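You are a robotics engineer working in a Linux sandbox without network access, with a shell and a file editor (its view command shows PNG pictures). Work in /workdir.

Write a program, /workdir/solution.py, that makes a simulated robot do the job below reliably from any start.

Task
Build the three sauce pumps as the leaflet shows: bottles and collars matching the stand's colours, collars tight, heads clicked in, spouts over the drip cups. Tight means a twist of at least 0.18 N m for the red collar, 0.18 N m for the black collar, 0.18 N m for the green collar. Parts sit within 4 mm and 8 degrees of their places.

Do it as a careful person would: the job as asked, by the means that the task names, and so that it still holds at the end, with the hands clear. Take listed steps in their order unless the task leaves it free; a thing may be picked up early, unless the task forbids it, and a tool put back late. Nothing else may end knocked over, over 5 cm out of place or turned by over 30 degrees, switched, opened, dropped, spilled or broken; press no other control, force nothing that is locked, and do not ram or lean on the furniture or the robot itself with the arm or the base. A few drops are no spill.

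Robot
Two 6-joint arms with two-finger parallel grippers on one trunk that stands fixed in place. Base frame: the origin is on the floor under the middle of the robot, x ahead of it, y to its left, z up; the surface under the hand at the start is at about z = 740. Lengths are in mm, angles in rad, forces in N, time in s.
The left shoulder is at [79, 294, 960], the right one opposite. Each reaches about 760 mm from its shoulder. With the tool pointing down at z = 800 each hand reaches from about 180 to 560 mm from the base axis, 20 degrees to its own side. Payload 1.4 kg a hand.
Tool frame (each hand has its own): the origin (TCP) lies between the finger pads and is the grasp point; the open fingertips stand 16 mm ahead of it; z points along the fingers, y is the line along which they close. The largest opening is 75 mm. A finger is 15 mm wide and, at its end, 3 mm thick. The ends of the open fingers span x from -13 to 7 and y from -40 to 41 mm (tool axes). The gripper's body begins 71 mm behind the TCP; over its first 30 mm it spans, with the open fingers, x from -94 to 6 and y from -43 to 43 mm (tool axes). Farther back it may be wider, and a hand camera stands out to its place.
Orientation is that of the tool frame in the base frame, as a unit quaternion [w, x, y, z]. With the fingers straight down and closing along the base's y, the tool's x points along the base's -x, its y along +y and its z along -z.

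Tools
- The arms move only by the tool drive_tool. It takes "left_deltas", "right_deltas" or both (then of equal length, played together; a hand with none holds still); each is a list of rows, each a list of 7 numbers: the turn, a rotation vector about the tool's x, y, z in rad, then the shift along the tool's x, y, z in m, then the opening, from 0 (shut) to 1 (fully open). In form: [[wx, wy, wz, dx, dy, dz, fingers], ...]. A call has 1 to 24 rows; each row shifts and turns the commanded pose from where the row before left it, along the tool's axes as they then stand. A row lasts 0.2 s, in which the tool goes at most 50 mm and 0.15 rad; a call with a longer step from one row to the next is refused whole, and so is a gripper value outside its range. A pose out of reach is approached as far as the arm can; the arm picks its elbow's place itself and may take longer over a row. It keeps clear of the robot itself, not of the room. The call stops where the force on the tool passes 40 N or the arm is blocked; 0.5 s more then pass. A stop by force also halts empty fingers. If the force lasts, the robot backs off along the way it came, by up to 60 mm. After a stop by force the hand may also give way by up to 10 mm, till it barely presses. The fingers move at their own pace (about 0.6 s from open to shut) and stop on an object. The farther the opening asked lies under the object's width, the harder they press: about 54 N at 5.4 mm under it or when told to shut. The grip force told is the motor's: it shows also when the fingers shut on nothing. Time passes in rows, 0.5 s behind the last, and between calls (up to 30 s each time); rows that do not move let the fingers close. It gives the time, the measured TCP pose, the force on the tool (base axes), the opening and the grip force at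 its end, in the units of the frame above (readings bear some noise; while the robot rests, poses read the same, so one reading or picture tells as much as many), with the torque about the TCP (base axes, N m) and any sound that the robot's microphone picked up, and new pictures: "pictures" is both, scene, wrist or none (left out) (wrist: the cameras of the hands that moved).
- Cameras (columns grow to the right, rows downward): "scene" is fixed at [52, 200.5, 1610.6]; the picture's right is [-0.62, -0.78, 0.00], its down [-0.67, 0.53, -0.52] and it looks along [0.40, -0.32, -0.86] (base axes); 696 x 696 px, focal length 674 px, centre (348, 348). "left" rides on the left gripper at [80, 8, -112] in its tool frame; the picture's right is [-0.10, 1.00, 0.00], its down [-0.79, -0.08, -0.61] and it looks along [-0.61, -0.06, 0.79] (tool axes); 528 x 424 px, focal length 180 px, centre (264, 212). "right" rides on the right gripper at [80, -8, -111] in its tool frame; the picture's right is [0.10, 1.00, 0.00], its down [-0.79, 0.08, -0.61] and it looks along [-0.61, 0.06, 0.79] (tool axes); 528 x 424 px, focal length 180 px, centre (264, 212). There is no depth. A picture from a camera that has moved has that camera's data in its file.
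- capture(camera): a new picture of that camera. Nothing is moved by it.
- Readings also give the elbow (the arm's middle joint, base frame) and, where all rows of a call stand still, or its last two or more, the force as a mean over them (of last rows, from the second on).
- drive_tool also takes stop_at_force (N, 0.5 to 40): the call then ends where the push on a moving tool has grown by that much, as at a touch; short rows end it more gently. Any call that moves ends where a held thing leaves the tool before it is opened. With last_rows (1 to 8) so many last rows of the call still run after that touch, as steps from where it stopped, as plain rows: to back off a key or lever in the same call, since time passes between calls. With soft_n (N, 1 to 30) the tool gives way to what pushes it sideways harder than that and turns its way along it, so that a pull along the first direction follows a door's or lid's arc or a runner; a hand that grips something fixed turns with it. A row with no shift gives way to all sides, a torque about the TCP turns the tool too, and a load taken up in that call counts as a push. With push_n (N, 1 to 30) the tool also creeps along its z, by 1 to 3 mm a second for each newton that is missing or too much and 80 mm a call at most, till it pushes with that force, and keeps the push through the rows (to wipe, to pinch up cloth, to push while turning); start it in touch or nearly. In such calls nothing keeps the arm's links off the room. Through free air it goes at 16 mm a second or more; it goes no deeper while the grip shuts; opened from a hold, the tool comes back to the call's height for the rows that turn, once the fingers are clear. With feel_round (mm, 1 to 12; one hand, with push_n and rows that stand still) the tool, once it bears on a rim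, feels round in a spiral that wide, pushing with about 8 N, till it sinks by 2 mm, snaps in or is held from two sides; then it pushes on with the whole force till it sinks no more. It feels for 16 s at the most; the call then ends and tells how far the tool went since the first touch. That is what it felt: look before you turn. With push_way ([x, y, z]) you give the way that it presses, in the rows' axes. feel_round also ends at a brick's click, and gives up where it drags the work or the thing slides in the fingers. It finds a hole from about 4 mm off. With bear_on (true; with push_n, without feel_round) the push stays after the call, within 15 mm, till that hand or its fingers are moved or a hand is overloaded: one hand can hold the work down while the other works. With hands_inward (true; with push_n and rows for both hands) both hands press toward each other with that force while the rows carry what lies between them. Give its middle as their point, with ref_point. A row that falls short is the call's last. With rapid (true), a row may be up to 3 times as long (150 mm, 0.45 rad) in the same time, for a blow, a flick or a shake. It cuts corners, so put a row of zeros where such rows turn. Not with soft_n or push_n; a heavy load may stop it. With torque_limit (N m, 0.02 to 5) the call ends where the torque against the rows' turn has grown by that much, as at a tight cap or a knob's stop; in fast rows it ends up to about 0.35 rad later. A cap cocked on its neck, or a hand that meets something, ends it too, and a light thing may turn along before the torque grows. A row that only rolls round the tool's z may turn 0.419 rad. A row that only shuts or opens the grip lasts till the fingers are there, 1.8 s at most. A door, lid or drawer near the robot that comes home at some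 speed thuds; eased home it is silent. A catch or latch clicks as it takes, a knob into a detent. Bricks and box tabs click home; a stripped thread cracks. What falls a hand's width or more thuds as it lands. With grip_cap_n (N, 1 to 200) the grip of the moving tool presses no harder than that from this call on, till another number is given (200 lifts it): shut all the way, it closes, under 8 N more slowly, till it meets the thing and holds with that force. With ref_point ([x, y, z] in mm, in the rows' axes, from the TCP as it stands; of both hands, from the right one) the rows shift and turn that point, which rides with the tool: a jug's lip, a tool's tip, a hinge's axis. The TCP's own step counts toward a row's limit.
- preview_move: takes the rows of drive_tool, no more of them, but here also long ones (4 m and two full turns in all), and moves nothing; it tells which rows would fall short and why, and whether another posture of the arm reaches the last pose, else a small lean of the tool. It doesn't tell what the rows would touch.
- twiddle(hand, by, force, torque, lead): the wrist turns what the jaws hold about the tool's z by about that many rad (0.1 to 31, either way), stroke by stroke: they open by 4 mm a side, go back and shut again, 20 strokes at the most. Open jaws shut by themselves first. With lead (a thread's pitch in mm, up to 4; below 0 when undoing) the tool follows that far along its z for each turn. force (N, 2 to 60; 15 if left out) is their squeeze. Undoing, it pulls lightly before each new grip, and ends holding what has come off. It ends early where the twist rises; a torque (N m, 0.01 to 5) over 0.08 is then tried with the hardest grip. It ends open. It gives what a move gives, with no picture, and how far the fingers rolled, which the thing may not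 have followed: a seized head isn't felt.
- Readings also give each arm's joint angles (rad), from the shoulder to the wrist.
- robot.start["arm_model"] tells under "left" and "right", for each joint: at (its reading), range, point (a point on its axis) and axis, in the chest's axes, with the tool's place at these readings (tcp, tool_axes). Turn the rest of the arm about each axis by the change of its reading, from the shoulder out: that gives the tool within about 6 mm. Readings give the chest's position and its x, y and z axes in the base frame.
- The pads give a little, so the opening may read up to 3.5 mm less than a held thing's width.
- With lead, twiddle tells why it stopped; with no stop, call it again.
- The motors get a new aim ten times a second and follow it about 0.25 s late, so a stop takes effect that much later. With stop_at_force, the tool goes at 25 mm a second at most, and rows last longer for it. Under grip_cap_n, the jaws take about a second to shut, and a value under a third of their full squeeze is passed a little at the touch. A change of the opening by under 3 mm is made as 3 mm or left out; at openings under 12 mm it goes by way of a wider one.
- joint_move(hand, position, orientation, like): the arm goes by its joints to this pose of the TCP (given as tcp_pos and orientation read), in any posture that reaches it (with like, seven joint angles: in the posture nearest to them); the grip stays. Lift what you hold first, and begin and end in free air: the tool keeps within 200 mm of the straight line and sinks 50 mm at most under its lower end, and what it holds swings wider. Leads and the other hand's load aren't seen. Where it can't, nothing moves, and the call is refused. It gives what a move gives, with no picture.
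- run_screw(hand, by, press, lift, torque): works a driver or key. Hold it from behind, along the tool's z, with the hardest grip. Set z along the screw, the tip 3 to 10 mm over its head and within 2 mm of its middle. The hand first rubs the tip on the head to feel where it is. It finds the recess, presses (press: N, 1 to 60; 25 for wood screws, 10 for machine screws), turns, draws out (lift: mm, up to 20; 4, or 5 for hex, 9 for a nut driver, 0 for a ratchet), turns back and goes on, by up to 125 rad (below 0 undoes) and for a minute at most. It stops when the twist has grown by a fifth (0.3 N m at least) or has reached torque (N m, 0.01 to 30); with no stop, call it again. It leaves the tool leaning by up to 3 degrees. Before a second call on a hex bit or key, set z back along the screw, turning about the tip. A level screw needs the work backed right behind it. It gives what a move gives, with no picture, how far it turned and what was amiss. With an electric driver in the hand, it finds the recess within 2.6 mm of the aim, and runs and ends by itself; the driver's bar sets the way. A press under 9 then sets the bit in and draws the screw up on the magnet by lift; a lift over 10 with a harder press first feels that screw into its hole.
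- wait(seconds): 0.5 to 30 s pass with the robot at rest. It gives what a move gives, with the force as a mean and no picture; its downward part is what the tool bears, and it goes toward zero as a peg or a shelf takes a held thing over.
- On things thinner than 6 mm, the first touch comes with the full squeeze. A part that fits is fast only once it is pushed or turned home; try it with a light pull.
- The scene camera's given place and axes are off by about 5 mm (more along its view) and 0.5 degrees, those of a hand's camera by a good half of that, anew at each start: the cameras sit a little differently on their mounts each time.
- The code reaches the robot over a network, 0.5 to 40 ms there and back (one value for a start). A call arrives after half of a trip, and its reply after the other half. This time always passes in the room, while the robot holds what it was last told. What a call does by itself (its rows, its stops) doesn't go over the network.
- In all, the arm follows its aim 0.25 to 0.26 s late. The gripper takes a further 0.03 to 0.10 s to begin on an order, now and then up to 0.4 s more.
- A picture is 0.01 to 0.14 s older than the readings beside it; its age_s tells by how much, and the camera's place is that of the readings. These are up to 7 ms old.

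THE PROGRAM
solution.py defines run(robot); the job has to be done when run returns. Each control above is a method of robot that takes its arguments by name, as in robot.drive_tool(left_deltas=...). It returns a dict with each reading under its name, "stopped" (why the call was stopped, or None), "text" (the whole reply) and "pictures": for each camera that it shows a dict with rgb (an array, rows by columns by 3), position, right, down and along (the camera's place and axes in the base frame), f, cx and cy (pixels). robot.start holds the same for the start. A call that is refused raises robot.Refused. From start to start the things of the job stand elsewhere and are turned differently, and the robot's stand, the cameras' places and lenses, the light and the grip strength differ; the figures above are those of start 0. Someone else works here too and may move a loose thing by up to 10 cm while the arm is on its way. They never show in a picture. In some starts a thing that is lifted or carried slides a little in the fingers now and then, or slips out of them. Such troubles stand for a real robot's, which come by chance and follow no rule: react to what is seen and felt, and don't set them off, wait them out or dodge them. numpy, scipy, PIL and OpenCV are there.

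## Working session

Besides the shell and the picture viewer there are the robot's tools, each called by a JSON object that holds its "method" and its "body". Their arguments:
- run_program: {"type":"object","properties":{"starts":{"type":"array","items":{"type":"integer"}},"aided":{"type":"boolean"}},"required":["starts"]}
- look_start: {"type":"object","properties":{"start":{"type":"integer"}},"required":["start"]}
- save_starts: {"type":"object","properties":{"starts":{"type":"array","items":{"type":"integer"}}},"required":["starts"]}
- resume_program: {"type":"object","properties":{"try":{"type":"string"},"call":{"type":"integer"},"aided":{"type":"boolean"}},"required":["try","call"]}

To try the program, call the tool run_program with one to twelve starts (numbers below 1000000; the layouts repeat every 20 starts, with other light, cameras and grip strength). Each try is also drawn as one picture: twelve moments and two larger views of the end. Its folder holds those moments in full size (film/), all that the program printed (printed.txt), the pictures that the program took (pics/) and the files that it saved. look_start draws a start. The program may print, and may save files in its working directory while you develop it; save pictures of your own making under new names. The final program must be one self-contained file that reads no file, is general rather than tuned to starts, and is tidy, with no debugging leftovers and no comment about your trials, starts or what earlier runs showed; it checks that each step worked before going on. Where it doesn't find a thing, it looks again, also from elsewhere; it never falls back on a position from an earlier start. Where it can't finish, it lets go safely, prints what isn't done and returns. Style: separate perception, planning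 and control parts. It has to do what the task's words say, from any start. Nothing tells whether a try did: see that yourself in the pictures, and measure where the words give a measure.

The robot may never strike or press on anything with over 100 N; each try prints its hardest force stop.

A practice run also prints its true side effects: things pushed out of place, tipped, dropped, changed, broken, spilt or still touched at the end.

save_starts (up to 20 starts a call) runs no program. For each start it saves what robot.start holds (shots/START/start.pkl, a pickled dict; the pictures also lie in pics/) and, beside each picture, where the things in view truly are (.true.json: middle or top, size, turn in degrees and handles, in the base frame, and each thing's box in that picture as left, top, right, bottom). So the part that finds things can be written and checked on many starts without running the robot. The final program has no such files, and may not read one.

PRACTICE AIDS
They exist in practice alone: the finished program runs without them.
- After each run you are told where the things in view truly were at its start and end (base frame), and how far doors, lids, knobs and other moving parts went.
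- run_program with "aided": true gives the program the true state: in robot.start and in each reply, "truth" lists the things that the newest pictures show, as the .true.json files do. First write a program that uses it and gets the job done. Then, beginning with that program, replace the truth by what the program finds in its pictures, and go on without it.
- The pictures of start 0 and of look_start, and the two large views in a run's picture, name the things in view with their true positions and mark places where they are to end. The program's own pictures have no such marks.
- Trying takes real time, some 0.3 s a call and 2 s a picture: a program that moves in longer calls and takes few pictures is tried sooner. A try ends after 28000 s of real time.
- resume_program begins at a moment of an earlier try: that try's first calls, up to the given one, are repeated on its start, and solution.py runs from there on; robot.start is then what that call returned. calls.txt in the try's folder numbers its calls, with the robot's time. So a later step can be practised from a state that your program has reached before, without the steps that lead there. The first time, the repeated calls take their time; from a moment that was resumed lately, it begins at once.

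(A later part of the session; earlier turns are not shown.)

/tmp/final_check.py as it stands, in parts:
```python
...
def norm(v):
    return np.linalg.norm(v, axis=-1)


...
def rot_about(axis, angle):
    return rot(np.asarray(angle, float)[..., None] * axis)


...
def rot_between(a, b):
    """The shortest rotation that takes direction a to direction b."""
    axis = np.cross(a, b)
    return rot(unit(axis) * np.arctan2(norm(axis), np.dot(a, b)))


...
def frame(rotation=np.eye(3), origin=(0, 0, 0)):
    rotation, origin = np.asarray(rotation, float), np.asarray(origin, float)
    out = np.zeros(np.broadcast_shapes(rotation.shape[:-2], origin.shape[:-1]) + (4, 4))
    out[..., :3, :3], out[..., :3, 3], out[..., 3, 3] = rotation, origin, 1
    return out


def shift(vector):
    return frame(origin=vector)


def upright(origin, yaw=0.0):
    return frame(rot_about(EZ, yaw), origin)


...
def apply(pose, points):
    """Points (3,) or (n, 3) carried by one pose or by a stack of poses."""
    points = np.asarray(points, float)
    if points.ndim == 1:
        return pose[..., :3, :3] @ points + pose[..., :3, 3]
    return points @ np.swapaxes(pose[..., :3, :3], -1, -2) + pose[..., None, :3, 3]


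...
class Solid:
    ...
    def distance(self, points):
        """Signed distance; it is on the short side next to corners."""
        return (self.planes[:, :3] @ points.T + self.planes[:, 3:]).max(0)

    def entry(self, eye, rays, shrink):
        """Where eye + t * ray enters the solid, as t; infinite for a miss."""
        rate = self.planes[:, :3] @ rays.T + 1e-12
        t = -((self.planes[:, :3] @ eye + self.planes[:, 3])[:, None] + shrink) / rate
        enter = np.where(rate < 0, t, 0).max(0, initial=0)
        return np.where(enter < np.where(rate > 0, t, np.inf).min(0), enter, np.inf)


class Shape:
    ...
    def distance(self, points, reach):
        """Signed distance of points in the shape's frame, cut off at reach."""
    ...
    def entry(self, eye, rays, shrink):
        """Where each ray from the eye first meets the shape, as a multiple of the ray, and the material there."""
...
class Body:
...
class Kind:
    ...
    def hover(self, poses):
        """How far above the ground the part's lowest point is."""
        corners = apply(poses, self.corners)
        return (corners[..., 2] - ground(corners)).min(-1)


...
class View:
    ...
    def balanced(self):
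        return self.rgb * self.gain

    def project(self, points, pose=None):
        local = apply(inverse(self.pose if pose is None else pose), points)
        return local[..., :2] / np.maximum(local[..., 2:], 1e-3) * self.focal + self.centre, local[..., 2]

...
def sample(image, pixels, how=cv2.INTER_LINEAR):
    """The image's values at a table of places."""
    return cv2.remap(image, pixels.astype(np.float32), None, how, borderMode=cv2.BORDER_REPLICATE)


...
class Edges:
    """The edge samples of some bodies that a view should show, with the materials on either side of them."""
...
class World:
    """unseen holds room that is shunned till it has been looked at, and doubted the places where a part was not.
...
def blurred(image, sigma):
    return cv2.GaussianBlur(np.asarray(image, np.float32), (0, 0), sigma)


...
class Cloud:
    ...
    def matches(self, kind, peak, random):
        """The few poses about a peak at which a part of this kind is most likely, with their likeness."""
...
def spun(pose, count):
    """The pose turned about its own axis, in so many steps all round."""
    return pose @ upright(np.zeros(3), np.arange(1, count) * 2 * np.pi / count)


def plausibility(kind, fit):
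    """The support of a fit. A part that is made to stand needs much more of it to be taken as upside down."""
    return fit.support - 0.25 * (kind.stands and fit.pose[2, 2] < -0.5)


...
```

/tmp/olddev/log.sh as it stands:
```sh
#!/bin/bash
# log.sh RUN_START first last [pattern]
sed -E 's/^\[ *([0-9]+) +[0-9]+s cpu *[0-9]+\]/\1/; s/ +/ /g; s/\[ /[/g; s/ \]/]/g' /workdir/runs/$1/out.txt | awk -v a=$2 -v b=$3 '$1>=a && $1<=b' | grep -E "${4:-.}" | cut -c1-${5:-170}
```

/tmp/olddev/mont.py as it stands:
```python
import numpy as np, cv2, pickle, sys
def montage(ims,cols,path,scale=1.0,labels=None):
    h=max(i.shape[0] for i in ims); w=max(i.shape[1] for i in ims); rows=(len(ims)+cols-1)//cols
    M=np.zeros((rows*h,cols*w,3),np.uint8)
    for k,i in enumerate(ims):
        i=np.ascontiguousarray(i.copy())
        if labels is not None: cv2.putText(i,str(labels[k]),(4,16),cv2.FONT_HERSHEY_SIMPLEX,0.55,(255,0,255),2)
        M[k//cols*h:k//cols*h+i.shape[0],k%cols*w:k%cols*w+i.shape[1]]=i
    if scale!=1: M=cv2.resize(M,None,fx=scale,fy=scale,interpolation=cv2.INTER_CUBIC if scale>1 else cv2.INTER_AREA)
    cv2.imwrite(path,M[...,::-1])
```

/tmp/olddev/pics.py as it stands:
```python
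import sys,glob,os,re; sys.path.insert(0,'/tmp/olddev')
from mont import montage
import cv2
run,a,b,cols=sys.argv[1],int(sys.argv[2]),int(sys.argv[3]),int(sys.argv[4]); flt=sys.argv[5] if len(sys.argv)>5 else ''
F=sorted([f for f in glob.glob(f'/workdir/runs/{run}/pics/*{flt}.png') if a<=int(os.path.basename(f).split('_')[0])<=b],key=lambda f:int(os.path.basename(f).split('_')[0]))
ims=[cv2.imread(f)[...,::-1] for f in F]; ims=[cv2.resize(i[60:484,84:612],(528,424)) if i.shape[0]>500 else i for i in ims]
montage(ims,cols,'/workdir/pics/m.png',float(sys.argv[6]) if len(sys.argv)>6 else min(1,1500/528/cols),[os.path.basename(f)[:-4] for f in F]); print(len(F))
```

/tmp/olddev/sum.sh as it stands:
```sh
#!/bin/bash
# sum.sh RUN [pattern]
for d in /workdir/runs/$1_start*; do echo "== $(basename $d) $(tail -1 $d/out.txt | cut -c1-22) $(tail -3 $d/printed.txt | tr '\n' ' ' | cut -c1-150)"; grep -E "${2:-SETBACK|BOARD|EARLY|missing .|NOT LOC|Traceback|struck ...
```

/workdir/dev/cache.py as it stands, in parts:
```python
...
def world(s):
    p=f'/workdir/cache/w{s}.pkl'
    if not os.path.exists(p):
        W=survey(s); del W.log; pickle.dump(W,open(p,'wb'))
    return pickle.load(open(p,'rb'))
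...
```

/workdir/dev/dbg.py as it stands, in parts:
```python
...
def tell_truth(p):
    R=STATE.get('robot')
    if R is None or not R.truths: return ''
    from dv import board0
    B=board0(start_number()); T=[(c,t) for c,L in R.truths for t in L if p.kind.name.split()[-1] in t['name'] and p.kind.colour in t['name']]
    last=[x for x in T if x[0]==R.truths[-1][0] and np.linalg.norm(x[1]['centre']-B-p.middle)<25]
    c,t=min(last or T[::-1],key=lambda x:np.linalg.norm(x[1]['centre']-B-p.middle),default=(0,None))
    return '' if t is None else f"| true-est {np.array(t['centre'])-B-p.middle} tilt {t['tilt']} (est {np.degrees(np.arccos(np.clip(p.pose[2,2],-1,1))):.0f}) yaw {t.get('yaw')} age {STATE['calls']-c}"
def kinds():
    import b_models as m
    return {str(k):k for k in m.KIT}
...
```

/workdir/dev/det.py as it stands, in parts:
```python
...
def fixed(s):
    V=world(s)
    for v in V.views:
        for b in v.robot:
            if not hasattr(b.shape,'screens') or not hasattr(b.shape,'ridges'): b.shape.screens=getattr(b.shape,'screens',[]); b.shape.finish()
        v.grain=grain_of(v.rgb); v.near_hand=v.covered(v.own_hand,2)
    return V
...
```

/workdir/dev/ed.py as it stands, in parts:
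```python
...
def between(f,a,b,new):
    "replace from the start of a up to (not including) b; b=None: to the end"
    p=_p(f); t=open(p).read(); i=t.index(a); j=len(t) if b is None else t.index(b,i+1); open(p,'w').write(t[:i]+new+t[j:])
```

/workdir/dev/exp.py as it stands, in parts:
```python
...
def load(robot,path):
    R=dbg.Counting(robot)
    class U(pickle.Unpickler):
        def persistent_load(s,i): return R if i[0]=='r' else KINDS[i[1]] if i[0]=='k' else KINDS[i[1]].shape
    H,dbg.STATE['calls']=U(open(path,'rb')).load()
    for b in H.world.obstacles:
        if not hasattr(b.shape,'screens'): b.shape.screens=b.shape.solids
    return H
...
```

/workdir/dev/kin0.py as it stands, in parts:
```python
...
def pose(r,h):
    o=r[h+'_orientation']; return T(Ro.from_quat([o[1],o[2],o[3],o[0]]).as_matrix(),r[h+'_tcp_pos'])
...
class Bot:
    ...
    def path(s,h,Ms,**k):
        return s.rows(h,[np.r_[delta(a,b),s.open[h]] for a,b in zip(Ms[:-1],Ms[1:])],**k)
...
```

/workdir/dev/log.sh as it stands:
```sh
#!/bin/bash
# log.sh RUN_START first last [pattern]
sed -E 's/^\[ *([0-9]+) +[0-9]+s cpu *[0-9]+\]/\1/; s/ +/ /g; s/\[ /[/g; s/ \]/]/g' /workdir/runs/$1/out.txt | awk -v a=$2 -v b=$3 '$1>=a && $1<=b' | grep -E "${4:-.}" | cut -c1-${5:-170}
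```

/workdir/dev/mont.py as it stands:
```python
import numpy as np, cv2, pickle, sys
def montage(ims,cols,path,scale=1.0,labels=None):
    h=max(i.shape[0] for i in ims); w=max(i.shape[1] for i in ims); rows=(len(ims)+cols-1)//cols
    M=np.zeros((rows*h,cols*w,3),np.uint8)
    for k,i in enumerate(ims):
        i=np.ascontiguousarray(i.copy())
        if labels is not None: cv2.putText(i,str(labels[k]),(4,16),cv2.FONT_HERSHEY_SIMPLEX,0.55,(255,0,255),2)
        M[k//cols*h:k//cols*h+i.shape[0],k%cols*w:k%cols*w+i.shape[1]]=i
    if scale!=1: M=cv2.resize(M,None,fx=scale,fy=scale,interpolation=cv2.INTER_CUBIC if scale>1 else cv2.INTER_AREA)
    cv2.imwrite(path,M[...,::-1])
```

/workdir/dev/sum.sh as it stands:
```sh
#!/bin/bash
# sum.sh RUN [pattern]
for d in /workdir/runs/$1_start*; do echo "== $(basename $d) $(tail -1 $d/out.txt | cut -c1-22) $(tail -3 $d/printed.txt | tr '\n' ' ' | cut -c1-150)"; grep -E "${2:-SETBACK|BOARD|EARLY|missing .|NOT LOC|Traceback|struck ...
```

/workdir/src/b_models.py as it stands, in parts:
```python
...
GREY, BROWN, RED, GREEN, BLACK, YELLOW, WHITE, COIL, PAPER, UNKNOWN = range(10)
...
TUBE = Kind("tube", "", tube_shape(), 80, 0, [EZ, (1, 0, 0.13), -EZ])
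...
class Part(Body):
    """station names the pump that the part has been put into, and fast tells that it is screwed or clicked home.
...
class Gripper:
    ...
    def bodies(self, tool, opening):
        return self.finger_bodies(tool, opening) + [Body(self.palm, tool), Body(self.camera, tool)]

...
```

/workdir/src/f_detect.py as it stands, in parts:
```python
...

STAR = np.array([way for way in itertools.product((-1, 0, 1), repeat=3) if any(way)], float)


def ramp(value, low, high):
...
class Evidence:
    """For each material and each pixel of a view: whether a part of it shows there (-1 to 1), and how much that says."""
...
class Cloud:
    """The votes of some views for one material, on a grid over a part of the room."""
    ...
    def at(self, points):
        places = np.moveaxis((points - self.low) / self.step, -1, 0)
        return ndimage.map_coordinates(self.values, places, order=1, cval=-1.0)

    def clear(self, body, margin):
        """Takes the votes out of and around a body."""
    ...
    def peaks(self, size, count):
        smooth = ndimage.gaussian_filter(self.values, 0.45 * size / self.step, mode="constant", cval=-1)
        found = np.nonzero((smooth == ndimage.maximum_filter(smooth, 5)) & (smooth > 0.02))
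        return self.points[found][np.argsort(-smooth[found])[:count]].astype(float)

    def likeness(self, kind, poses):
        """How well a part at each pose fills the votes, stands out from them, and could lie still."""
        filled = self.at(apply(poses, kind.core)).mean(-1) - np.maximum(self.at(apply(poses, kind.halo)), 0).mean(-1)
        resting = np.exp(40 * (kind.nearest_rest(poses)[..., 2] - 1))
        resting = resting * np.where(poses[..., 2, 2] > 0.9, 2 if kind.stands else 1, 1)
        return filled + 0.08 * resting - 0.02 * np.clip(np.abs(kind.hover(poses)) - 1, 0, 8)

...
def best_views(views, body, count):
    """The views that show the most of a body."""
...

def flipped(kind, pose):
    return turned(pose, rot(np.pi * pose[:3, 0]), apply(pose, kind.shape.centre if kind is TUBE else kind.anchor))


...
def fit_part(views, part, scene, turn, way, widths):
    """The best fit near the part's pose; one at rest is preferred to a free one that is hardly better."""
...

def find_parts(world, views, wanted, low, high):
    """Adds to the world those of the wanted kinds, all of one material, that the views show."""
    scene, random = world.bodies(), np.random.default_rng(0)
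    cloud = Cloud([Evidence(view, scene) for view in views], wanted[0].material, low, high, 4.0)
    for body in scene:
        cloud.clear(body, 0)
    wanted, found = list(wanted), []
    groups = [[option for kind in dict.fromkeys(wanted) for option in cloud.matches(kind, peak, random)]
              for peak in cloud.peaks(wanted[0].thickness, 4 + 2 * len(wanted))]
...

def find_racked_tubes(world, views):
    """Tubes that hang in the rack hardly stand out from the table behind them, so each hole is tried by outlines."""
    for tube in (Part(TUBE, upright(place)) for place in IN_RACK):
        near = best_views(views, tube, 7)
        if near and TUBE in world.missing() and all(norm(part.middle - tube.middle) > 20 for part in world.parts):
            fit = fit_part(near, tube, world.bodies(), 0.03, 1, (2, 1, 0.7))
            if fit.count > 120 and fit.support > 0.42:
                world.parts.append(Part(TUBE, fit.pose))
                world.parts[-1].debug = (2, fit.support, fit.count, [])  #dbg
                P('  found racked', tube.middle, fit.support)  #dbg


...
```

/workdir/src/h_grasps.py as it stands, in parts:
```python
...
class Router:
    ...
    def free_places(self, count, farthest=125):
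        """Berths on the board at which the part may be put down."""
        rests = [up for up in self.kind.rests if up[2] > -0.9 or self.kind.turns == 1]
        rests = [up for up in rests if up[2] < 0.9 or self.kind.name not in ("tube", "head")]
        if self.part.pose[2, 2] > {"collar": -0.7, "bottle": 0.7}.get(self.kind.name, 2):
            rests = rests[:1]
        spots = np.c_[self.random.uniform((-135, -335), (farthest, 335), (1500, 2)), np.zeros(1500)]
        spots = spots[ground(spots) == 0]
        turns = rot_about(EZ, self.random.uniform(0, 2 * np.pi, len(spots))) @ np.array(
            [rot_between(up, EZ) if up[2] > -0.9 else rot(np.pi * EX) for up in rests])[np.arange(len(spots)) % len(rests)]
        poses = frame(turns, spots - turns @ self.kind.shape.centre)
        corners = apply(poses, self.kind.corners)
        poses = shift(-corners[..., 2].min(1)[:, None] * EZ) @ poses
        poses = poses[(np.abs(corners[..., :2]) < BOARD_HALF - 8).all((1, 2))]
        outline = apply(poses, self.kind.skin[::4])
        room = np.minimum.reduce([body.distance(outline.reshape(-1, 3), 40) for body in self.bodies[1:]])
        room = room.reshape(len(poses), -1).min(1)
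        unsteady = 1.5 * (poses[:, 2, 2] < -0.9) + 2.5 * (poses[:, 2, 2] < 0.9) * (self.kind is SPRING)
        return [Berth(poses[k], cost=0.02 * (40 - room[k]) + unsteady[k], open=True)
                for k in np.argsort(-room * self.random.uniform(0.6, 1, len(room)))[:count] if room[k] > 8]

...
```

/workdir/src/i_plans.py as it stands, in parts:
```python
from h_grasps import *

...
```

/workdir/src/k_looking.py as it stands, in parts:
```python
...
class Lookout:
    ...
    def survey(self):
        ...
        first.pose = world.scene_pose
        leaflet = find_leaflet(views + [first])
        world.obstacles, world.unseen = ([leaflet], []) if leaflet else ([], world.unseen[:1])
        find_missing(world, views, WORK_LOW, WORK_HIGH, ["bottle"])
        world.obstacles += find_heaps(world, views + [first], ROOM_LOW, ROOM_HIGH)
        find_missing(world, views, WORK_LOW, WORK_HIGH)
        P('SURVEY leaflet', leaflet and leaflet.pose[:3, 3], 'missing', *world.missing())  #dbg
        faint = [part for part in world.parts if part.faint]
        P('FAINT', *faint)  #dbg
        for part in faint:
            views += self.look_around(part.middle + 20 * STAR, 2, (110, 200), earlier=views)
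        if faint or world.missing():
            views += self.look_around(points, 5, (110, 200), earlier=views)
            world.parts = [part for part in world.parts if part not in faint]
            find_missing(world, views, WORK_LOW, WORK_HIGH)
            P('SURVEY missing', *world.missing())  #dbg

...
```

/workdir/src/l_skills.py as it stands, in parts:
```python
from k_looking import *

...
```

View /workdir/pics/m17.png

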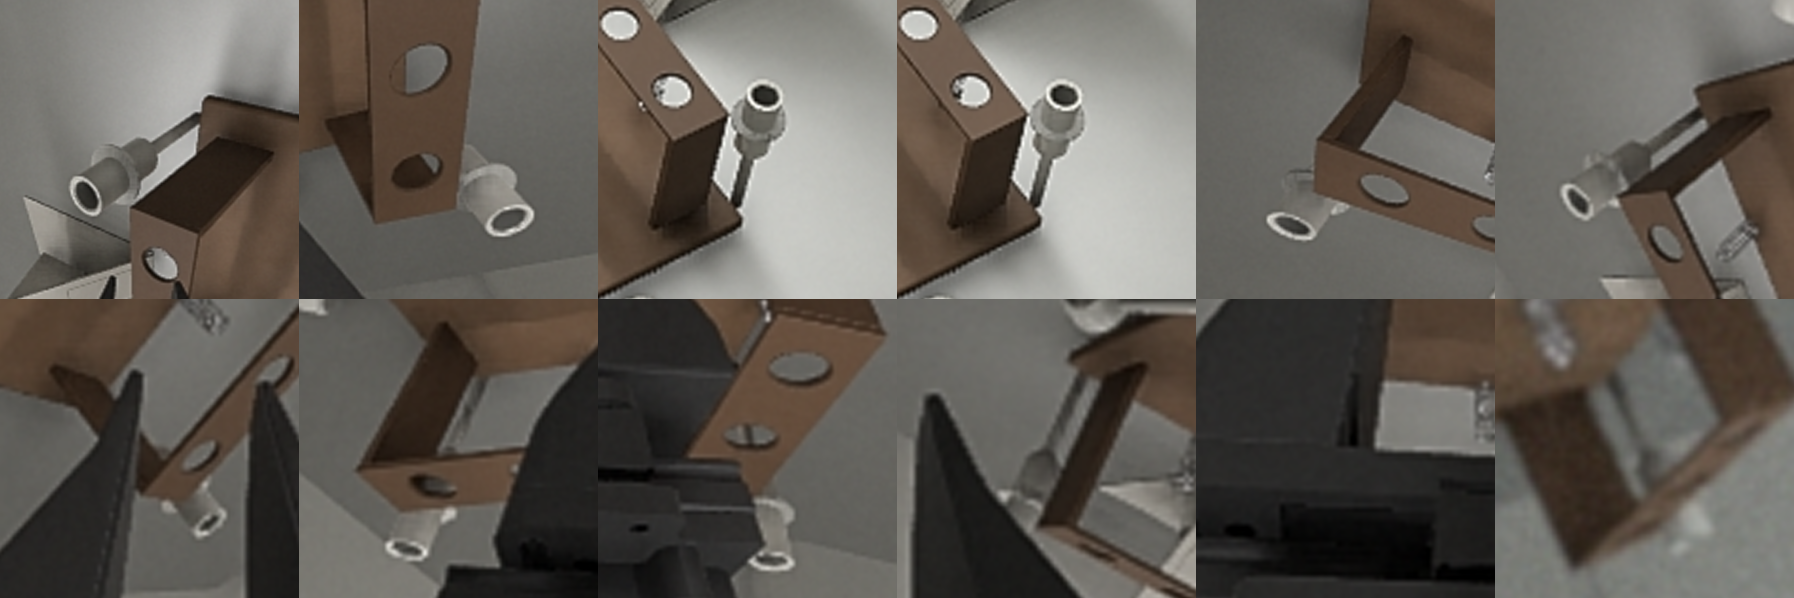

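View /workdir/pics/m3.png

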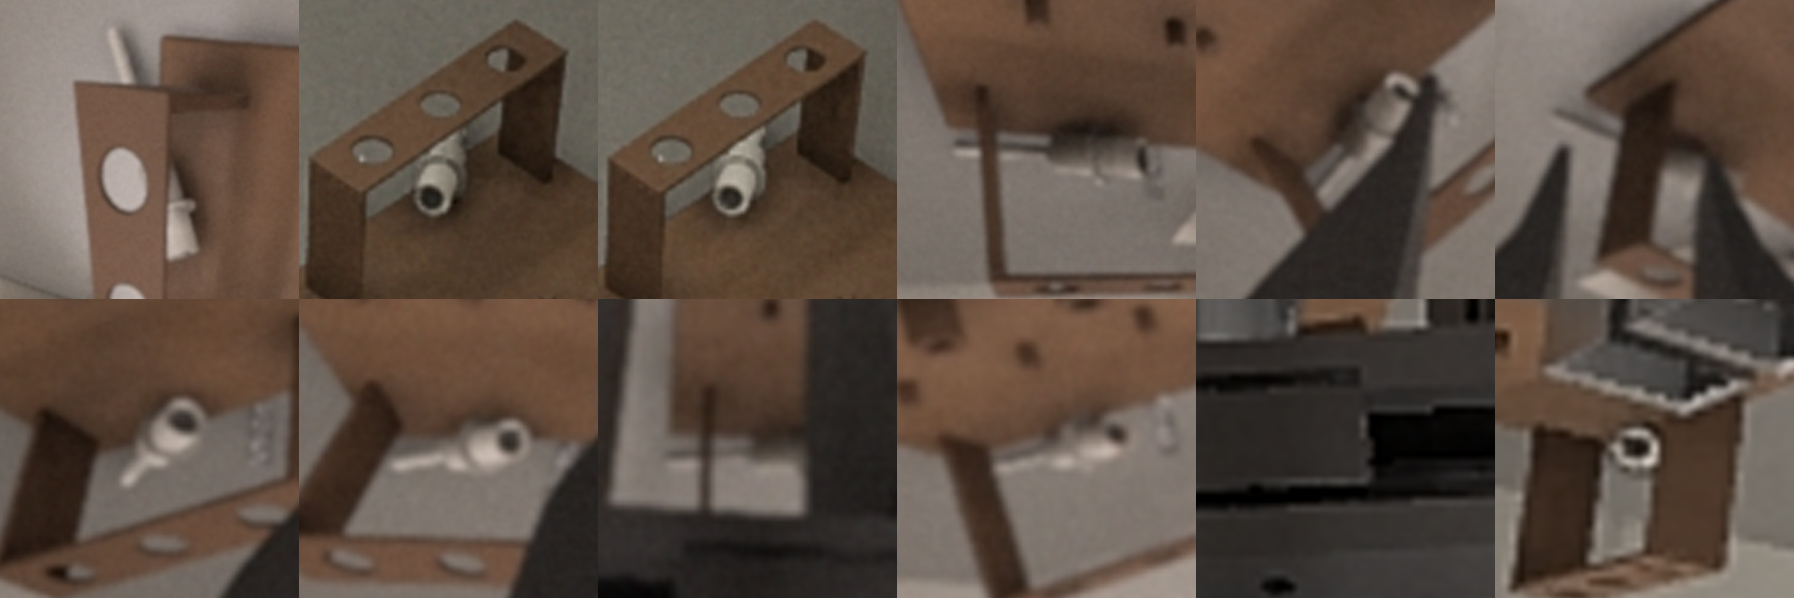

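```bash
cd /workdir && sed -n 215,260p src/b_models.py; cat > /tmp/t2.py <<'E'
import sys; sys.path[:0]=['/workdir/dev']
from det import *
import f_detect
f_detect.P=lambda *a:None
for s,mid in ((17,(165,-344,50)),(3,(160,-309,8))):
    V=fixed(s); W=World(V.base_pose); W.arms=V.arms; views=V.views[1:]
    st=pickle.load(open(f'/workdir/cache/p{s}.pkl','rb')); W.obstacles=st[-1][1]
    K=dbg.kinds()
    W.parts=[Part(K[k],p) for k,p in st[:-1]]
    scene=W.bodies(); t=time.time()
    cloud=Cloud([Evidence(v,scene) for v in views],WHITE,WORK_LOW,WORK_HIGH,4.0)
    for b in scene: cloud.clear(b,0)
    pk=cloud.peaks(TUBE.thickness,20); print(s,time.time()-t,TUBE.thickness); print(np.c_[pk,cloud.at(pk)])
    if s==17:
        for z in range(-5,115,10): print(z,cloud.at(np.array([[165+dx,-344,z] for dx in range(-16,17,4)],float)))
        tube=Part(TUBE,upright((165,-344,-10)))
        near=best_views(views,tube,7)
        for off in (0,3,6,9,12):
          for w in ((3,1.5,1,0.7),COARSE):
            t=time.time(); f=fit_part(near,Part(TUBE,upright((165-off,-344+off/2,-10))),scene,0.03,5,w); print(off,f.pose[:3,3],f.count,f.support,cloud.likeness(TUBE,f.pose),time.time()-t)
E
python /tmp/t2.py; dev/log.sh 045_start83 0 2000 'SURVEY|FAINT|SETBACK|found|SEARCHED' 150
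```

```text
    faint tells that the views in which it was found left a doubt about it.
    """

    def __init__(self, kind, pose):
        super().__init__(kind.shape, pose)
        self.kind, self.skin = kind, kind.skin
        self.station, self.fast, self.faint = None, False, False


@dataclass(frozen=True)
class Fitting:
    """How a part goes into a pump.

    Its tip, a height in its own frame, passes the level of the mouth with so much play, and it comes to rest at the
    level of the seat. It may be let go above that by any of the drops. Within the snug distance of its seat it can lie
    in no other way. guides names the parts that lie under it.
    """
    tip: float
    mouth: float
    seat: float
    play: float
    drops: tuple
    snug: float
    guides: tuple = ()


NECK_TOP = PLATE_Z + BOTTLE_HEIGHT
TUBE_TOP = NECK_TOP - FLANGE_Z + TUBE_HEIGHT
SPRING_TOP = TUBE_TOP + 12
IN_RACK = np.array([(RACK_X, y, RACK_TOP - FLANGE_Z) for y in HOLDER_YS])
THREAD_PITCH, NEARLY_TIGHT_LEVEL, TIGHT_LEVEL = 3.0, 101.7, 100.0
CLICKED_LEVEL, SPOUT_HEADING = 124.9, np.pi

# In the leaflet's order.
FITTINGS = {
    "drip cup": Fitting(0, PLATE_Z + 3, PLATE_Z, 2.5, (0, 3, 7), 2.5),
    "bottle": Fitting(0, POCKET_TOP, PLATE_Z, 2.5, (0, 10), 5),
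    "tube": Fitting(0, NECK_TOP, NECK_TOP - FLANGE_Z, 3.0, (0, 12, 24), 5, ("bottle",)),
    "collar": Fitting(COLLAR_CEILING, TUBE_TOP, 106.0, 0.6, (1,), 7, ("tube", "bottle")),
    "spring": Fitting(0, TUBE_TOP, SPRING_TOP - SPRING_HEIGHT, 0.6, (2, 8, 13), 13, ("tube", "collar", "bottle")),
    "head": Fitting(0, SPRING_TOP, 127.0, 0.6, (0,), 12, ("tube", "collar", "bottle", "spring")),
}


# Cuts through a finger from its tip back: z, its front and rear x, and its inner and outer face beyond the half opening.
17 1.1151821613311768 10.219743246741606
[[ -44.     10.     15.      0.83]
 [-224.    342.    111.      0.55]
 [ 164.   -334.     99.      0.57]
 [ 144.   -262.     35.      0.56]
 [ 252.    214.     15.      0.47]
 [ -44.   -390.     27.      0.46]
 [ 144.   -298.    119.      0.36]
 [  80.    -46.     23.      0.  ]
 [  88.      6.     31.      0.  ]
 [  56.    122.     23.      0.  ]
 [ -24.    102.     19.      0.  ]
 [  88.    -14.     35.      0.  ]
 [  88.     66.     27.      0.  ]
 [  -4.     94.     23.      0.  ]
 [ 252.    226.     43.      0.24]
 [  88.     94.     27.      0.  ]]
-5 [-1.   -1.   -0.75 -0.07 -0.28 -0.33 -0.53 -0.66 -0.72]
5 [-0.77 -0.6  -0.35 -0.35 -0.34 -0.37 -0.52 -0.66 -0.72]
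15 [-0.58 -0.4  -0.56 -0.43 -0.33 -0.38 -0.55 -0.7  -0.73]
25 [-0.27 -0.6  -0.58 -0.43 -0.36 -0.43 -0.56 -0.67 -0.71]
35 [-0.39 -0.42 -0.46 -0.43 -0.4  -0.41 -0.51 -0.6  -0.64]
45 [-0.17 -0.28 -0.36 -0.34 -0.41 -0.35 -0.42 -0.45 -0.57]
55 [ 0.09 -0.05 -0.29 -0.32 -0.34 -0.31 -0.23 -0.34 -0.49]
65 [ 0.12 -0.27 -0.31 -0.31 -0.26 -0.14 -0.09 -0.17 -0.39]
75 [-0.02 -0.2  -0.24 -0.05 -0.05 -0.05 -0.05 -0.04 -0.04]
85 [-0.22 -0.34 -0.33 -0.12 -0.07 -0.1  -0.03  0.04  0.02]
95 [-0.23 -0.11 -0.19 -0.13  0.12  0.17  0.19  0.35  0.17]
105 [-0.38 -0.13  0.04  0.1  -0.07 -0.    0.04  0.3  -0.09]
0 [ 165.37 -343.89   -9.46] 431 0.6742676617794581 -0.09107810205299756 0.08841156959533691
0 [ 155.16 -340.49   -8.62] 398 0.4693891860235294 -0.2824189532360626 0.07063150405883789
3 [ 165.38 -343.89   -9.46] 431 0.6740987183196756 -0.09109177816290451 0.08650541305541992
3 [ 155.05 -340.46   -8.61] 397 0.4722897951040903 -0.28299526641633405 0.06803750991821289
6 [ 155.14 -340.44   -8.65] 389 0.4708416664495423 -0.28318389039566794 0.04955434799194336
6 [ 154.97 -340.53   -8.58] 393 0.470354169655574 -0.28233740295864973 0.06674838066101074
9 [ 154.69 -340.55   -8.58] 395 0.4671144490786384 -0.28440398311946324 0.048566341400146484
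9 [ 155.14 -340.53   -8.61] 393 0.467708634604921 -0.28211297062990653 0.06818866729736328
12 [ 146.6  -338.82    0.7 ] 335 0.24634196832308916 -0.16302330449025168 0.08053040504455566
12 [ 155.29 -340.47   -8.61] 388 0.4640861480841634 -0.2810166372875518 0.06543898582458496
3 1.007235050201416 10.219743246741606
[[ -44.     10.     15.      0.9 ]
 [ -44.    -14.     15.      0.75]
 [ 128.   -270.     31.      0.75]
 [ -28.      6.     39.      0.66]
 [ 164.   -302.     11.      0.69]
 [ 168.   -314.      7.      0.76]
 [  64.      2.     59.      0.68]
 [-204.    266.     11.      0.3 ]
 [-204.    318.     11.      0.23]
 [  72.    -10.     51.      0.42]
 [ -80.    -46.     39.      0.51]
 [  72.     70.     51.      0.  ]
 [ -36.    -38.     31.      0.33]
 [-128.   -358.     23.      0.42]
 [  80.    -38.     23.      0.41]
 [  76.    -70.     47.      0.  ]
 [  84.     42.     15.      0.57]
 [  56.   -118.     19.      0.  ]
 [  88.    -78.     31.      0.  ]
 [  36.    -46.     39.      0.48]]
58 found green bottle [-63.66 348.97 51.99] up 1.0 [19.69 5.72] | true-est [-0.34 0.03 0.01] tilt 0 (est 0) yaw -175.0 age 0
58 found red bottle [85.17 195.08 52.17] up 1.0 [21.32 6.57] | true-est [-0.17 -0.08 -0.17] tilt 0 (est 0) yaw 170.0 age 0
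58 found black bottle [202.03 345.92 41.77] up 1.0 [21.76 7.03] | true-est [-0.03 0.08 0.23] tilt 0 (est 0) yaw 162.0 age 0
58 found drip cup [-181.48 36.66 -0.22] up 1.0 [24.01 7.42] | true-est [-0.52 0.34 0.22] tilt 0 (est 0) yaw 156.0 age 0
58 found drip cup [-142.48 119.02 9.75] up 1.0 [23.22 7.52] | true-est [-0.52 -0.02 0.25] tilt 0 (est 0) yaw -151.0 age 0
58 found drip cup [-0.92 162.85 10.13] up 1.0 [22.47 7.41] | true-est [-0.08 0.15 -0.13] tilt 0 (est 0) yaw -171.0 age 0
58 found red collar [-173.45 215.04 4.02] up 0.95 [21.37 7.9] | true-est [-0.55 -0.04 -0.02] tilt 18 (est 18) yaw 61.0 age 0
58 found black collar [41.29 276.72 7.88] up 1.0 [21.21 6.95] | true-est [-0.29 0.28 0.12] tilt 0 (est 0) yaw 144.0 age 0
58 found green collar [-170.69 284.79 4.79] up 0.94 [18.73 7.27] | true-est [-0.31 0.21 -0.79] tilt 20 (est 20) yaw 167.0 age 12
58 found head [-72.93 -200.71 9.8] up -0.0 [24.02 8.05] | true-est [-0.07 -0.29 0.2] tilt 90 (est 90) yaw -121.0 age 0
58 found tube [-93.8 -282.77 12.28] up 0.12 [24.95 8.38] | true-est [-0.2 -0.23 -0.28] tilt 82 (est 83) yaw -45.0 age 0
58 found head [-142.74 -105.12 7.14] up -0.01 [21.57 6.96] | true-est [-0.26 -0.88 -0.14] tilt 90 (est 91) yaw -124.0 age 0
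58 found head [-38.29 -392.86 -0.04] up -0.0 [18.39 7.06] | true-est [-34.71 191.86 10.04] tilt 90 (est 90) yaw -121.0 age 0
58 found tube [186.5 -100.29 2.4] up 0.12 [14.31 6.01] | true-est [-0.5 0.29 -1.4] tilt 83 (est 83) yaw -167.0 age 0
58 found spring [-79.88 -46. 17.77] up 1.0 [23.03 6.87] | true-est [-0.12 0. 0.23] tilt 0 (est 0) yaw 123.0 age 0
58 found spring [-124.59 -367.8 7.49] up -1.0 [21.64 6.35] | true-est [-0.41 -0.2 0.51] tilt 0 (est 180) yaw -30.0 age 0
58 found spring [177.98 -245.95 8.06] up 1.0 [17.84 5.45] | true-est [0.02 -0.05 -0.06] tilt 0 (est 0) yaw 101.0 age 0
58 SURVEY leaflet [212.72 23.42 -9.41] missing tube
58 FAINT Part(shape=<a_geometry.Shape object at 0x7fa9deaa7a80>, pose=array([[0.85, -0.51, 0.13, 178.77],
73 found tube [186.21 -100.59 1.76] up 0.13 [15.94 6.66] | true-est [-0.21 0.59 -0.76] tilt 83 (est 83) yaw -167.0 age 0
73 found tube [160.23 -308.51 8.98] up 0.21 [14.16 6.14] | true-est [-0.23 -0.49 -0.98] tilt 78 (est 78) yaw -147.0 age 0
73 SURVEY missing
462 SETBACK the tube is not where it was [243.45 -278.4 8.98]
478 found tube [161.43 -309.09 8.5] up 0.22 [15.23 5.81] | true-est [-85.43 -19.91 -0.5] tilt 77 (est 78) yaw -152.0 age 0
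478 SEARCHED [243.45 -278.4 8.98] missing
988 SETBACK no way for the spring None
988 SETBACK no spring can be taken [282.05 -192.2 7.84]
1003 found spring [281.95 -191.85 7.87] up -1.0 [23.28 7.28] | true-est [-103.95 -54.15 0.13] tilt 0 (est 180) yaw 101.0 age 0
1003 SEARCHED [282.05 -192.2 7.84] missing
1003 SETBACK no way for the spring None
1135 SETBACK the head is not clicked in with its spout over the cup None
1154 SETBACK the head is not clicked in with its spout over the cup None
```

```bash
cd /workdir && cp -r src old/src_ctx12 && dev/e <<'E'
between('f_detect','def find_parts(world, views, wanted, low, high):','def find_racked_tubes','''def outline_matches(views, scene, kind, peak):
    """The few poses at rest about a peak at which a part's outlines lie best on edges that the scene leaves unexplained."""
    slopes, found = [], []
    for view in views:
        level = blurred(np.log(view.balanced().mean(-1) + 10), 0.5 + 1.2 * view.focal / norm(view.eye - peak))
        slope = np.dstack(np.gradient(level)[::-1])
        slopes.append(slope / (norm(slope)[..., None] + np.float32(0.02)))
    offsets = np.mgrid[-21:22:3.0, -21:22:3.0, :1].reshape(3, -1).T
    for up in kind.rests:
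        spins = 1 if kind.turns == 0 and abs(up[2]) == 1 else 24
        for turn in rot_about(EZ, np.arange(spins) * 2 * np.pi / spins) @ standing_on(up):
            poses = frame(turn, peak + offsets - turn @ kind.anchor)
            poses = shift(-kind.hover(poses)[:, None] * EZ) @ poses
            body, total, count = Body(kind.shape, poses[len(poses) // 2]), 0, 40
            for view, slope in zip(views, slopes):
                edges = Edges(view, [body], scene + [body])
                if len(edges):
                    steep = sample(slope, view.project(edges.points + (poses - body.pose)[:, None, :3, 3])[0])
                    across, along = (np.abs(np.sum(steep * way, -1)) for way in (edges.normals, edges.normals[:, ::-1] * (1, -1)))
                    total, count = total + (across - along).sum(1), count + len(edges)
            found.append((np.max(total) / count, poses[np.argmax(total)]))
    return [(kind, pose) for _, pose in sorted(found, key=lambda entry: -entry[0])[:3]]


def best_match(views, scene, cloud, options, peak):
    """The merit, the fit and the kind of the part that best explains a peak; options are its likely kinds and poses."""
    def judged(kind, pose):
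        fit = fit_part(near, Part(kind, pose), scene, 0.2, 4, (3, 1.5, 1, 0.7))
        return 2 * plausibility(kind, fit) + cloud.likeness(kind, fit.pose), fit, kind

    near, rivals = best_views(views, Part(*options[0]), 7), options + [(options[0][0], flipped(*options[0]))]
    rivals += [(kind, turn) for kind, pose in rivals if kind is HEAD for turn in spun(pose, 2)]
    results = [judged(*rival) for rival in rivals]
    if max(merit for merit, _, _ in results) < SURE_MERIT:
        kinds = dict.fromkeys(kind for kind, _ in options if kind is not SPRING)
        results += [judged(*rival) for kind in kinds for rival in outline_matches(near, scene, kind, peak)]
    return max(results, key=lambda result: result[0])


def find_parts(world, views, wanted, low, high):
    """Adds to the world those of the wanted kinds, all of one material, that the views show."""
    scene, random = world.bodies(), np.random.default_rng(0)
    cloud = Cloud([Evidence(view, scene) for view in views], wanted[0].material, low, high, 4.0)
    for body in scene:
        cloud.clear(body, 0)
    wanted, found = list(wanted), []
    groups = [([option for kind in dict.fromkeys(wanted) for option in cloud.matches(kind, peak, random)], peak)
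              for peak in cloud.peaks(wanted[0].thickness, 7 + 2 * len(wanted))]
    while wanted and groups:
        groups = [(sorted(((cloud.likeness(kind, pose), kind, pose) for _, kind, pose in options if kind in wanted),
                          key=lambda option: -option[0]), peak) for options, peak in groups]
        groups = sorted((group for group in groups if group[0]), key=lambda group: group[0][0][0])
        if not groups or groups[-1][0][0][0] < -0.15:
            break
        options, peak = groups.pop()
        options = [option[1:] for option in options[:4] if option[0] > options[0][0] - 0.25]
        merit, fit, kind = best_match(views, scene, cloud, options, peak)
        part = Part(kind, fit.pose)
        part.faint = merit < SURE_MERIT
        part.debug = (merit, fit.support, fit.count, peak)  #dbg
        doubts = sum(norm(part.middle - place) < 15 for place in world.doubted)
        known = any((other.distance(apply(part.pose, kind.core), 1) < 0).mean() > 0.35
                    for other in world.parts + found if other.kind.name == kind.name)
        afloat = kind.hover(part.pose) > 30 and min(body.distance(apply(part.pose, kind.skin), 9).min() for body in scene) > 6
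        plain = kind is SPRING and cloud.likeness(kind, part.pose) < 0.3
        if merit > 0.95 + 0.15 * doubts and fit.support > 0.3 and not (known or afloat or plain):
            found.append(part)
            wanted.remove(kind)
            scene.append(part)
            cloud.clear(part, 6)
        else:  #dbg
            world.rejected.append(part)  #dbg
    world.parts += found
    for part in found: P('  found', part.kind, part.middle, 'up', part.pose[2, 2], np.array(part.debug[:2]) * 10, tell_truth(part))  #dbg


''')
sub('f_detect','''STAR = np.array([way for way in itertools.product((-1, 0, 1), repeat=3) if any(way)], float)
''','''STAR = np.array([way for way in itertools.product((-1, 0, 1), repeat=3) if any(way)], float)
SURE_MERIT = 1.6
''')
sub('f_detect','''def flipped(kind, pose):''','''def standing_on(up):
    """A turn after which this direction points up."""
    return rot_between(up, EZ) if up[2] > -0.9 else rot(np.pi * EX)


def flipped(kind, pose):''')
sub('h_grasps','''        turns = rot_about(EZ, self.random.uniform(0, 2 * np.pi, len(spots))) @ np.array(
            [rot_between(up, EZ) if up[2] > -0.9 else rot(np.pi * EX) for up in rests])[np.arange(len(spots)) % len(rests)]
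''','''        turns = np.array([standing_on(up) for up in rests])[np.arange(len(spots)) % len(rests)]
        turns = rot_about(EZ, self.random.uniform(0, 2 * np.pi, len(spots))) @ turns
''')
sub('k_looking',"P('FAINT', *faint)","P('FAINT', *[part.kind for part in faint])")
E
cat dev/e; time python dev/det.py 17 3
```

```text
#!/bin/bash
cat > /tmp/last_edit.py; cd /workdir; (echo 'from ed import *'; cat /tmp/last_edit.py) | PYTHONPATH=$PYTHONPATH:/workdir/dev python -
 3 MISSING spring; rejected spring [ 179. -246.    8.] 1.07 0.27; spring [-216.  302.    8.] 0.68 0.21; spring [-215.  329.   -3.] 0.49 0.22
 3 tube          [ 159. -310.   12.] tilt   82 | err   3.9 tilt  78 of 3 | merit 1.25 sup 0.49 n 362
real	0m30.474s
user	0m58.183s
sys	0m1.361s
```

```bash
cd /workdir && (time python dev/det.py) > /tmp/det.out 2>&1 & cd /workdir; dev/sum.sh 045 'SETBACK|BOARD|struck|NOT LOC|dead end' 110 | grep -v 'BOARD MOVED' | grep -v "not clicked in"
```

```text
== 045_start80 [1128  1350s cpu 139]  /workdir/dev/dbg.py:33: RuntimeWarning: invalid value encountered in arccos   t=h.tool; return f"{h.arm.name[0]}({t[0,3]:.0f},{t[1,3]:.0f},{t[2,3]:.0f
89 SETBACK no way for the spring None
392 SETBACK the way to the tube is blocked [-128.2 99.14 11.38]
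693 SETBACK the red collar is not where it was [-131.28 321.07 8.58]
716 NOT LOCATED r 23 0.64 [0. 0. 0. 0. 0. 0.]
719 NOT LOCATED r 22 0.67 [0. 0. 0. 0. 0. 0.]
722 NOT LOCATED r 21 0.69 [0. 0. 0. 0. 0. 0.]
725 NOT LOCATED r 21 0.67 [0. 0. 0. 0. 0. 0.]
== 045_start82 [ 995  1222s cpu 127]  All three pumps are built. 
895 NOT LOCATED r 16 0.7 [0. 0. 0. 0. 0. 0.]
898 NOT LOCATED r 16 0.7 [0. 0. 0. 0. 0. 0.]
902 NOT LOCATED r 12 0.66 [0. 0. 0. 0. 0. 0.]
905 NOT LOCATED r 12 0.66 [0. 0. 0. 0. 0. 0.]
== 045_start83 [1286  1619s cpu 194]  /workdir/dev/dbg.py:33: RuntimeWarning: invalid value encountered in arccos   t=h.tool; return f"{h.arm.name[0]}({t[0,3]:.0f},{t[1,3]:.0f},{t[2,3]:.0f
462 SETBACK the tube is not where it was [ 243.45 -278.4 8.98]
988 SETBACK no way for the spring None
988 SETBACK no spring can be taken [ 282.05 -192.2 7.84]
1003 SETBACK no way for the spring None
== 045_start84 [ 976  1255s cpu 131]  All three pumps are built. 
499 NOT LOCATED r 7 0.81 [0. 0. 0. 0. 0. 0.]
502 NOT LOCATED r 7 0.82 [0. 0. 0. 0. 0. 0.]
506 NOT LOCATED r 9 0.93 [0. 0. 0. 0. 0. 0.]
509 NOT LOCATED r 9 0.92 [0. 0. 0. 0. 0. 0.]
511 NOT LOCATED r 14 0.91 [0. 0. 0. 0. 0. 0.]
514 NOT LOCATED r 14 0.91 [0. 0. 0. 0. 0. 0.]
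== 045_start86 [1123  1432s cpu 167]  All three pumps are built. 
== 045_start88 [1363  1894s cpu 319]  /workdir/dev/dbg.py:33: RuntimeWarning: invalid value encountered in arccos   t=h.tool; return f"{h.arm.name[0]}({t[0,3]:.0f},{t[1,3]:.0f},{t[2,3]:.0f
98 NOT LOCATED r 149 0.29 [0. 0. 0. 0. 0. 0.]
101 NOT LOCATED r 152 0.3 [0. 0. 0. 0. 0. 0.]
103 NOT LOCATED r 359 0.3 [0. 0. 0. 0. 0. 0.]
106 NOT LOCATED r 358 0.31 [0. 0. 0. 0. 0. 0.]
125 SETBACK the spring is not where it was [173.02 -70.85 3.52]
146 SETBACK no way for the spring None
212 SETBACK out of reach None
243 SETBACK the drip cup is not where it was [-122.88 -253.18 9.9 ]
470 SETBACK the red bottle does not go in None
931 SETBACK the spring is not where it was [ 194.72 -370.27 7.79]
937 NOT LOCATED r 145 0.28 [0. 0. 0. 0. 0. 0.]
940 NOT LOCATED r 148 0.3 [0. 0. 0. 0. 0. 0.]
942 NOT LOCATED r 3 0.6 [0. 0. 0. 0. 0. 0.]
945 NOT LOCATED r 3 0.41 [0. 0. 0. 0. 0. 0.]
951 struck out head [ 58.36 -360.59 6.47]
955 NOT LOCATED r 178 0.31 [0. 0. 0. 0. 0. 0.]
958 NOT LOCATED r 176 0.31 [0. 0. 0. 0. 0. 0.]
961 NOT LOCATED r 116 0.31 [0. 0. 0. 0. 0. 0.]
964 NOT LOCATED r 115 0.31 [0. 0. 0. 0. 0. 0.]
967 NOT LOCATED r 122 0.33 [0. 0. 0. 0. 0. 0.]
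970 NOT LOCATED r 120 0.3 [0. 0. 0. 0. 0. 0.]
991 SETBACK no spring can be taken [252.41 -21.23 -3.54]
1005 SETBACK no way for the spring None
1013 SETBACK the spring is not where it was [254.21 -21.74 -2.95]
1293 SETBACK no way for the head None
1294 SETBACK no head can be taken [ -72.86 -328.99 -8.7 ]
== 045_start90 [ 999  1237s cpu 137]  All three pumps are built. 
210 SETBACK the red bottle is not where it was [ 25.02 249.58 52.05]
947 NOT LOCATED r 14 0.56 [0. 0. 0. 0. 0. 0.]
950 NOT LOCATED r 14 0.58 [0. 0. 0. 0. 0. 0.]
953 NOT LOCATED r 17 0.58 [0. 0. 0. 0. 0. 0.]
956 NOT LOCATED r 17 0.59 [0. 0. 0. 0. 0. 0.]
== 045_start92 [1009  1240s cpu 131]  All three pumps are built. 
890 SETBACK the fingers have missed the head [-177.92 -206.88 15.83]
913 SETBACK the way to the head is blocked [-142.77 -215.66 3.56]
== 045_start93 [1143  1389s cpu 140]  All three pumps are built. 
84 SETBACK the tube is not where it was [150.3 -14.1 9.25]
159 SETBACK the drip cup does not sit right [ -9.96 -81.38 19.56]
1118 SETBACK out of reach None
== 045_start94 [1011  1222s cpu 127]  All three pumps are built. 
200 NOT LOCATED r 11 0.66 [0. 0. 0. 0. 0. 0.]
203 NOT LOCATED r 11 0.63 [0. 0. 0. 0. 0. 0.]
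207 NOT LOCATED r 9 0.61 [0. 0. 0. 0. 0. 0.]
210 NOT LOCATED r 9 0.63 [0. 0. 0. 0. 0. 0.]
896 SETBACK out of reach None
== 045_start95 [1095  1313s cpu 124]  All three pumps are built. 
89 SETBACK the drip cup does not sit right [-11.04 -79.25 19.31]
== 045_start97 [ 979  1484s cpu 206]  Not done: the collar of the green pump. Not done: the spring of the green pump. Not done: the head of the green pump. 
352 SETBACK no tube is to be seen None
386 SETBACK no tube is to be seen None
421 SETBACK no tube is to be seen None
453 SETBACK no tube is to be seen None
489 SETBACK no tube is to be seen None
522 SETBACK no tube is to be seen None
556 SETBACK no tube is to be seen None
```

```bash
cd /workdir; dev/log.sh 045_start88 59 150 . 190
```

```text
61 look r 395 0.54 [0.16 0.02 0.27 -0.56 2.1 -0.3]
63 look r 458 0.57 [-0.11 0.21 -0.18 -0.8 -2.85 -1.01]
65 look r 499 0.54 [-0.03 0.23 -0.08 0.88 -1.15 -0.6]
67 look r 117 0.44 [0.13 0.05 0.04 -0.15 0.21 1.31]
70 look r 421 0.46 [0.14 0.1 -0.28 -1.1 -0.67 -0.26]
72 look r 460 0.53 [-0.06 -0.04 0.17 -0.9 1.34 0.57]
75 look l 401 0.68 [0.2 -0.11 0.09 -1.18 1.42 0.88]
77 look l 368 0.57 [0.2 0.36 -0.19 0.79 -0.75 0.39]
79 look l 477 0.6 [-0.15 -0.08 0.17 -1.14 2.72 0.26]
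82 look l 343 0.61 [-0.11 0.05 0.07 -0.24 1.02 0.92]
84 look l 320 0.66 [0.05 -0.08 0.32 1.44 1.61 -0.39]
86 look l 370 0.58 [0.11 -0.03 0.06 0.55 -0.65 -1.33]
86 found tube [164.33 -168.06 6.61] up 0.01 [17.28 5.93] | true-est [-0.33 1.06 -1.61] tilt 89 (est 90) yaw 27.0 age 0
86 found tube [172.89 -6.13 5.15] up 0.13 [10.54 4.71] | true-est [1.11 -0.87 -3.15] tilt 82 (est 83) yaw -25.0 age 0
86 found spring [61.76 -409.28 7.64] up -1.0 [15.74 4.] | true-est [-0.76 0.28 0.36] tilt 0 (est 180) yaw 138.0 age 0
86 found spring [175.77 -71.57 6.28] up 0.0 [12.75 3.79] | true-est [2.23 -2.43 -3.28] tilt 70 (est 90) yaw 139.0 age 0
86 SURVEY missing
86 PLAN take tube [164.33 -168.06 6.61] 15.58 r(139,-121,18 w8 tilt39)
91 look r 340 0.36 [0.14 0.01 0.19 -0.31 1.33 0.2]
91 refit tube [0.22 0.12 0.79 0.77 -2.32 1.44] 36 0.7
91 truth | true-est [-1.1 3.37 -3.05] tilt 89 (est 90) yaw 27.0 age 0
91 room 0.5 1.06
94 look r 129 0.36 [-0.04 -0.12 -0.1 0.62 -0.48 0.36]
94 refit tube [0.33 0.17 0.14 0.07 0.15 -0.27] 8 0.4
94 at grip [-0.04 0.11 0.38 0.38 0.04 1.87] [-13.7 0.1 1.1]
97 shut 6.4 8.0 49.4
98 NOT LOCATED r 149 0.29 [0. 0. 0. 0. 0. 0.]
101 NOT LOCATED r 152 0.3 [0. 0. 0. 0. 0. 0.]
103 NOT LOCATED r 359 0.3 [0. 0. 0. 0. 0. 0.]
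106 NOT LOCATED r 358 0.31 [0. 0. 0. 0. 0. 0.]
106 slip? 6 0.26 2 0.58 8.83
106 PLAN leave tube [170.59 -166.75 50.6] 2.02 r(-140,190,17 w7 tilt46)
108 look r 445 0.47 [-0.26 0.15 -0.28 -1.85 0.12 -0.04]
108 slip? 6 0.04 5 0.69 3.78
111 sink 6 4.22 [-1.45 -0.55 4.7]
117 look r 456 0.48 [0.11 -0.04 -0.12 1.1 -0.24 -0.61]
117 refit tube [0.04 -0.16 0.22 0.27 0.28 0.91] 114 0.81
117 PLAN take spring [175.77 -71.57 6.28] 9.29 r(159,-71,16 w14 tilt32) r(-141,-295,17 w14 tilt30)
121 look r 291 0.41 [-0.21 0.3 -0.05 0.03 -0.04 -0.31]
121 refit spring [1.31 8.54 2.53 -2.24 2.14 -0.39] 62 0.42
121 truth | true-est [4.47 -4.57 -8.89] tilt 90 (est 81) yaw 91.0 age 0
121 room 0.87 -0.97
121 PLAN take spring [173.53 -69.43 5.89] 4.43 r(157,-67,16 w14 tilt31) r(-115,-261,36 w14 tilt50)
125 look r 302 0.41 [0.13 0.19 -0.03 -0.33 -0.06 -0.73]
125 refit spring [0.56 9.02 -3.57 -0.51 -1.43 -2.37] 76 0.38
125 SETBACK the spring is not where it was [173.02 -70.85 3.52]
128 look r 235 0.62 [-0.18 -0.34 0.2 -0.18 1.64 -0.11]
130 look r 200 0.71 [0.05 -0.06 -0.13 -0.74 -0.82 -0.47]
132 look r 249 0.61 [-0.13 -0.15 0.01 -0.01 0.71 0.43]
134 look r 224 0.62 [-0.12 0. 0.05 -0.9 -0.82 -0.68]
136 look r 267 0.51 [0.06 -0.03 0.17 -0.07 0.82 -0.63]
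138 refit tube [0.11 -0.19 1.42 0.23 -0.36 -2.69] 408 0.53
138 found spring [177.01 -73.74 -2.63] up -0.07 [12.85 4.63] | true-est [0.99 -0.26 -0.37] tilt 90 (est 94) yaw 91.0 age 0
138 SEARCHED [173.02 -70.85 3.52] missing
138 PLAN take spring [177.01 -73.74 -2.63] 17.85 r(159,-75,11 w14 tilt31)
142 look r 331 0.47 [-0.14 0.13 -0.09 0.03 0.8 0.32]
142 refit spring [0.1 -3.89 1.77 0.66 -0.37 -0.65] 42 0.6
142 truth | true-est [0.34 0.11 0.27] tilt 90 (est 90) yaw 91.0 age 0
142 room 0.51 -1.21
142 PLAN take spring [177.66 -74.11 -3.27] 18.11 r(162,-75,9 w14 tilt30)
146 look r 294 0.4 [0.11 0.08 -0.06 -0.58 -2.11 -0.64]
146 refit spring [0.15 -5.64 0.74 -0.44 -0.05 -1.37] 74 0.62
146 truth | true-est [0.78 0.16 1.64] tilt 90 (est 96) yaw 91.0 age 0
146 room 0.54 -1.89
146 PLAN take spring [177.22 -74.16 -4.64] 1000.0
146 SETBACK no way for the spring None
146 PLAN take drip cup [-164.68 230.55 8.57] 0.2 r(-171,230,19 w45 tilt13) r(-126,-257,22 w45 tilt30)
150 look r 585 0.58 [-0.05 -0.11 0. -0.09 -0.65 0.23]
150 refit drip cup [0.26 2.4 0.14 -0.4 0.04 -1.89] 79 0.82
150 truth | true-est [-0.92 0.41 1.32] tilt 30 (est 31) yaw -86.0 age 0
150 room 6.0 5.04
```

```bash
cd /workdir; cat dev/pics.py; python dev/pics.py 045_start88 88 146 4; cat /tmp/det.out
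```

```text
import sys,glob,os,re; sys.path.insert(0,'/workdir/dev')
from mont import montage
import cv2
run,a,b,cols=sys.argv[1],int(sys.argv[2]),int(sys.argv[3]),int(sys.argv[4]); flt=sys.argv[5] if len(sys.argv)>5 else ''
F=sorted([f for f in glob.glob(f'/workdir/runs/{run}/pics/*{flt}.png') if a<=int(os.path.basename(f).split('_')[0])<=b],key=lambda f:int(os.path.basename(f).split('_')[0]))
ims=[cv2.imread(f)[...,::-1] for f in F]; ims=[cv2.resize(i[60:484,84:612],(528,424)) if i.shape[0]>500 else i for i in ims]
montage(ims,cols,'/workdir/pics/m.png',float(sys.argv[6]) if len(sys.argv)>6 else min(1,1500/528/cols),[os.path.basename(f)[:-4] for f in F]); print(len(F))
22
```

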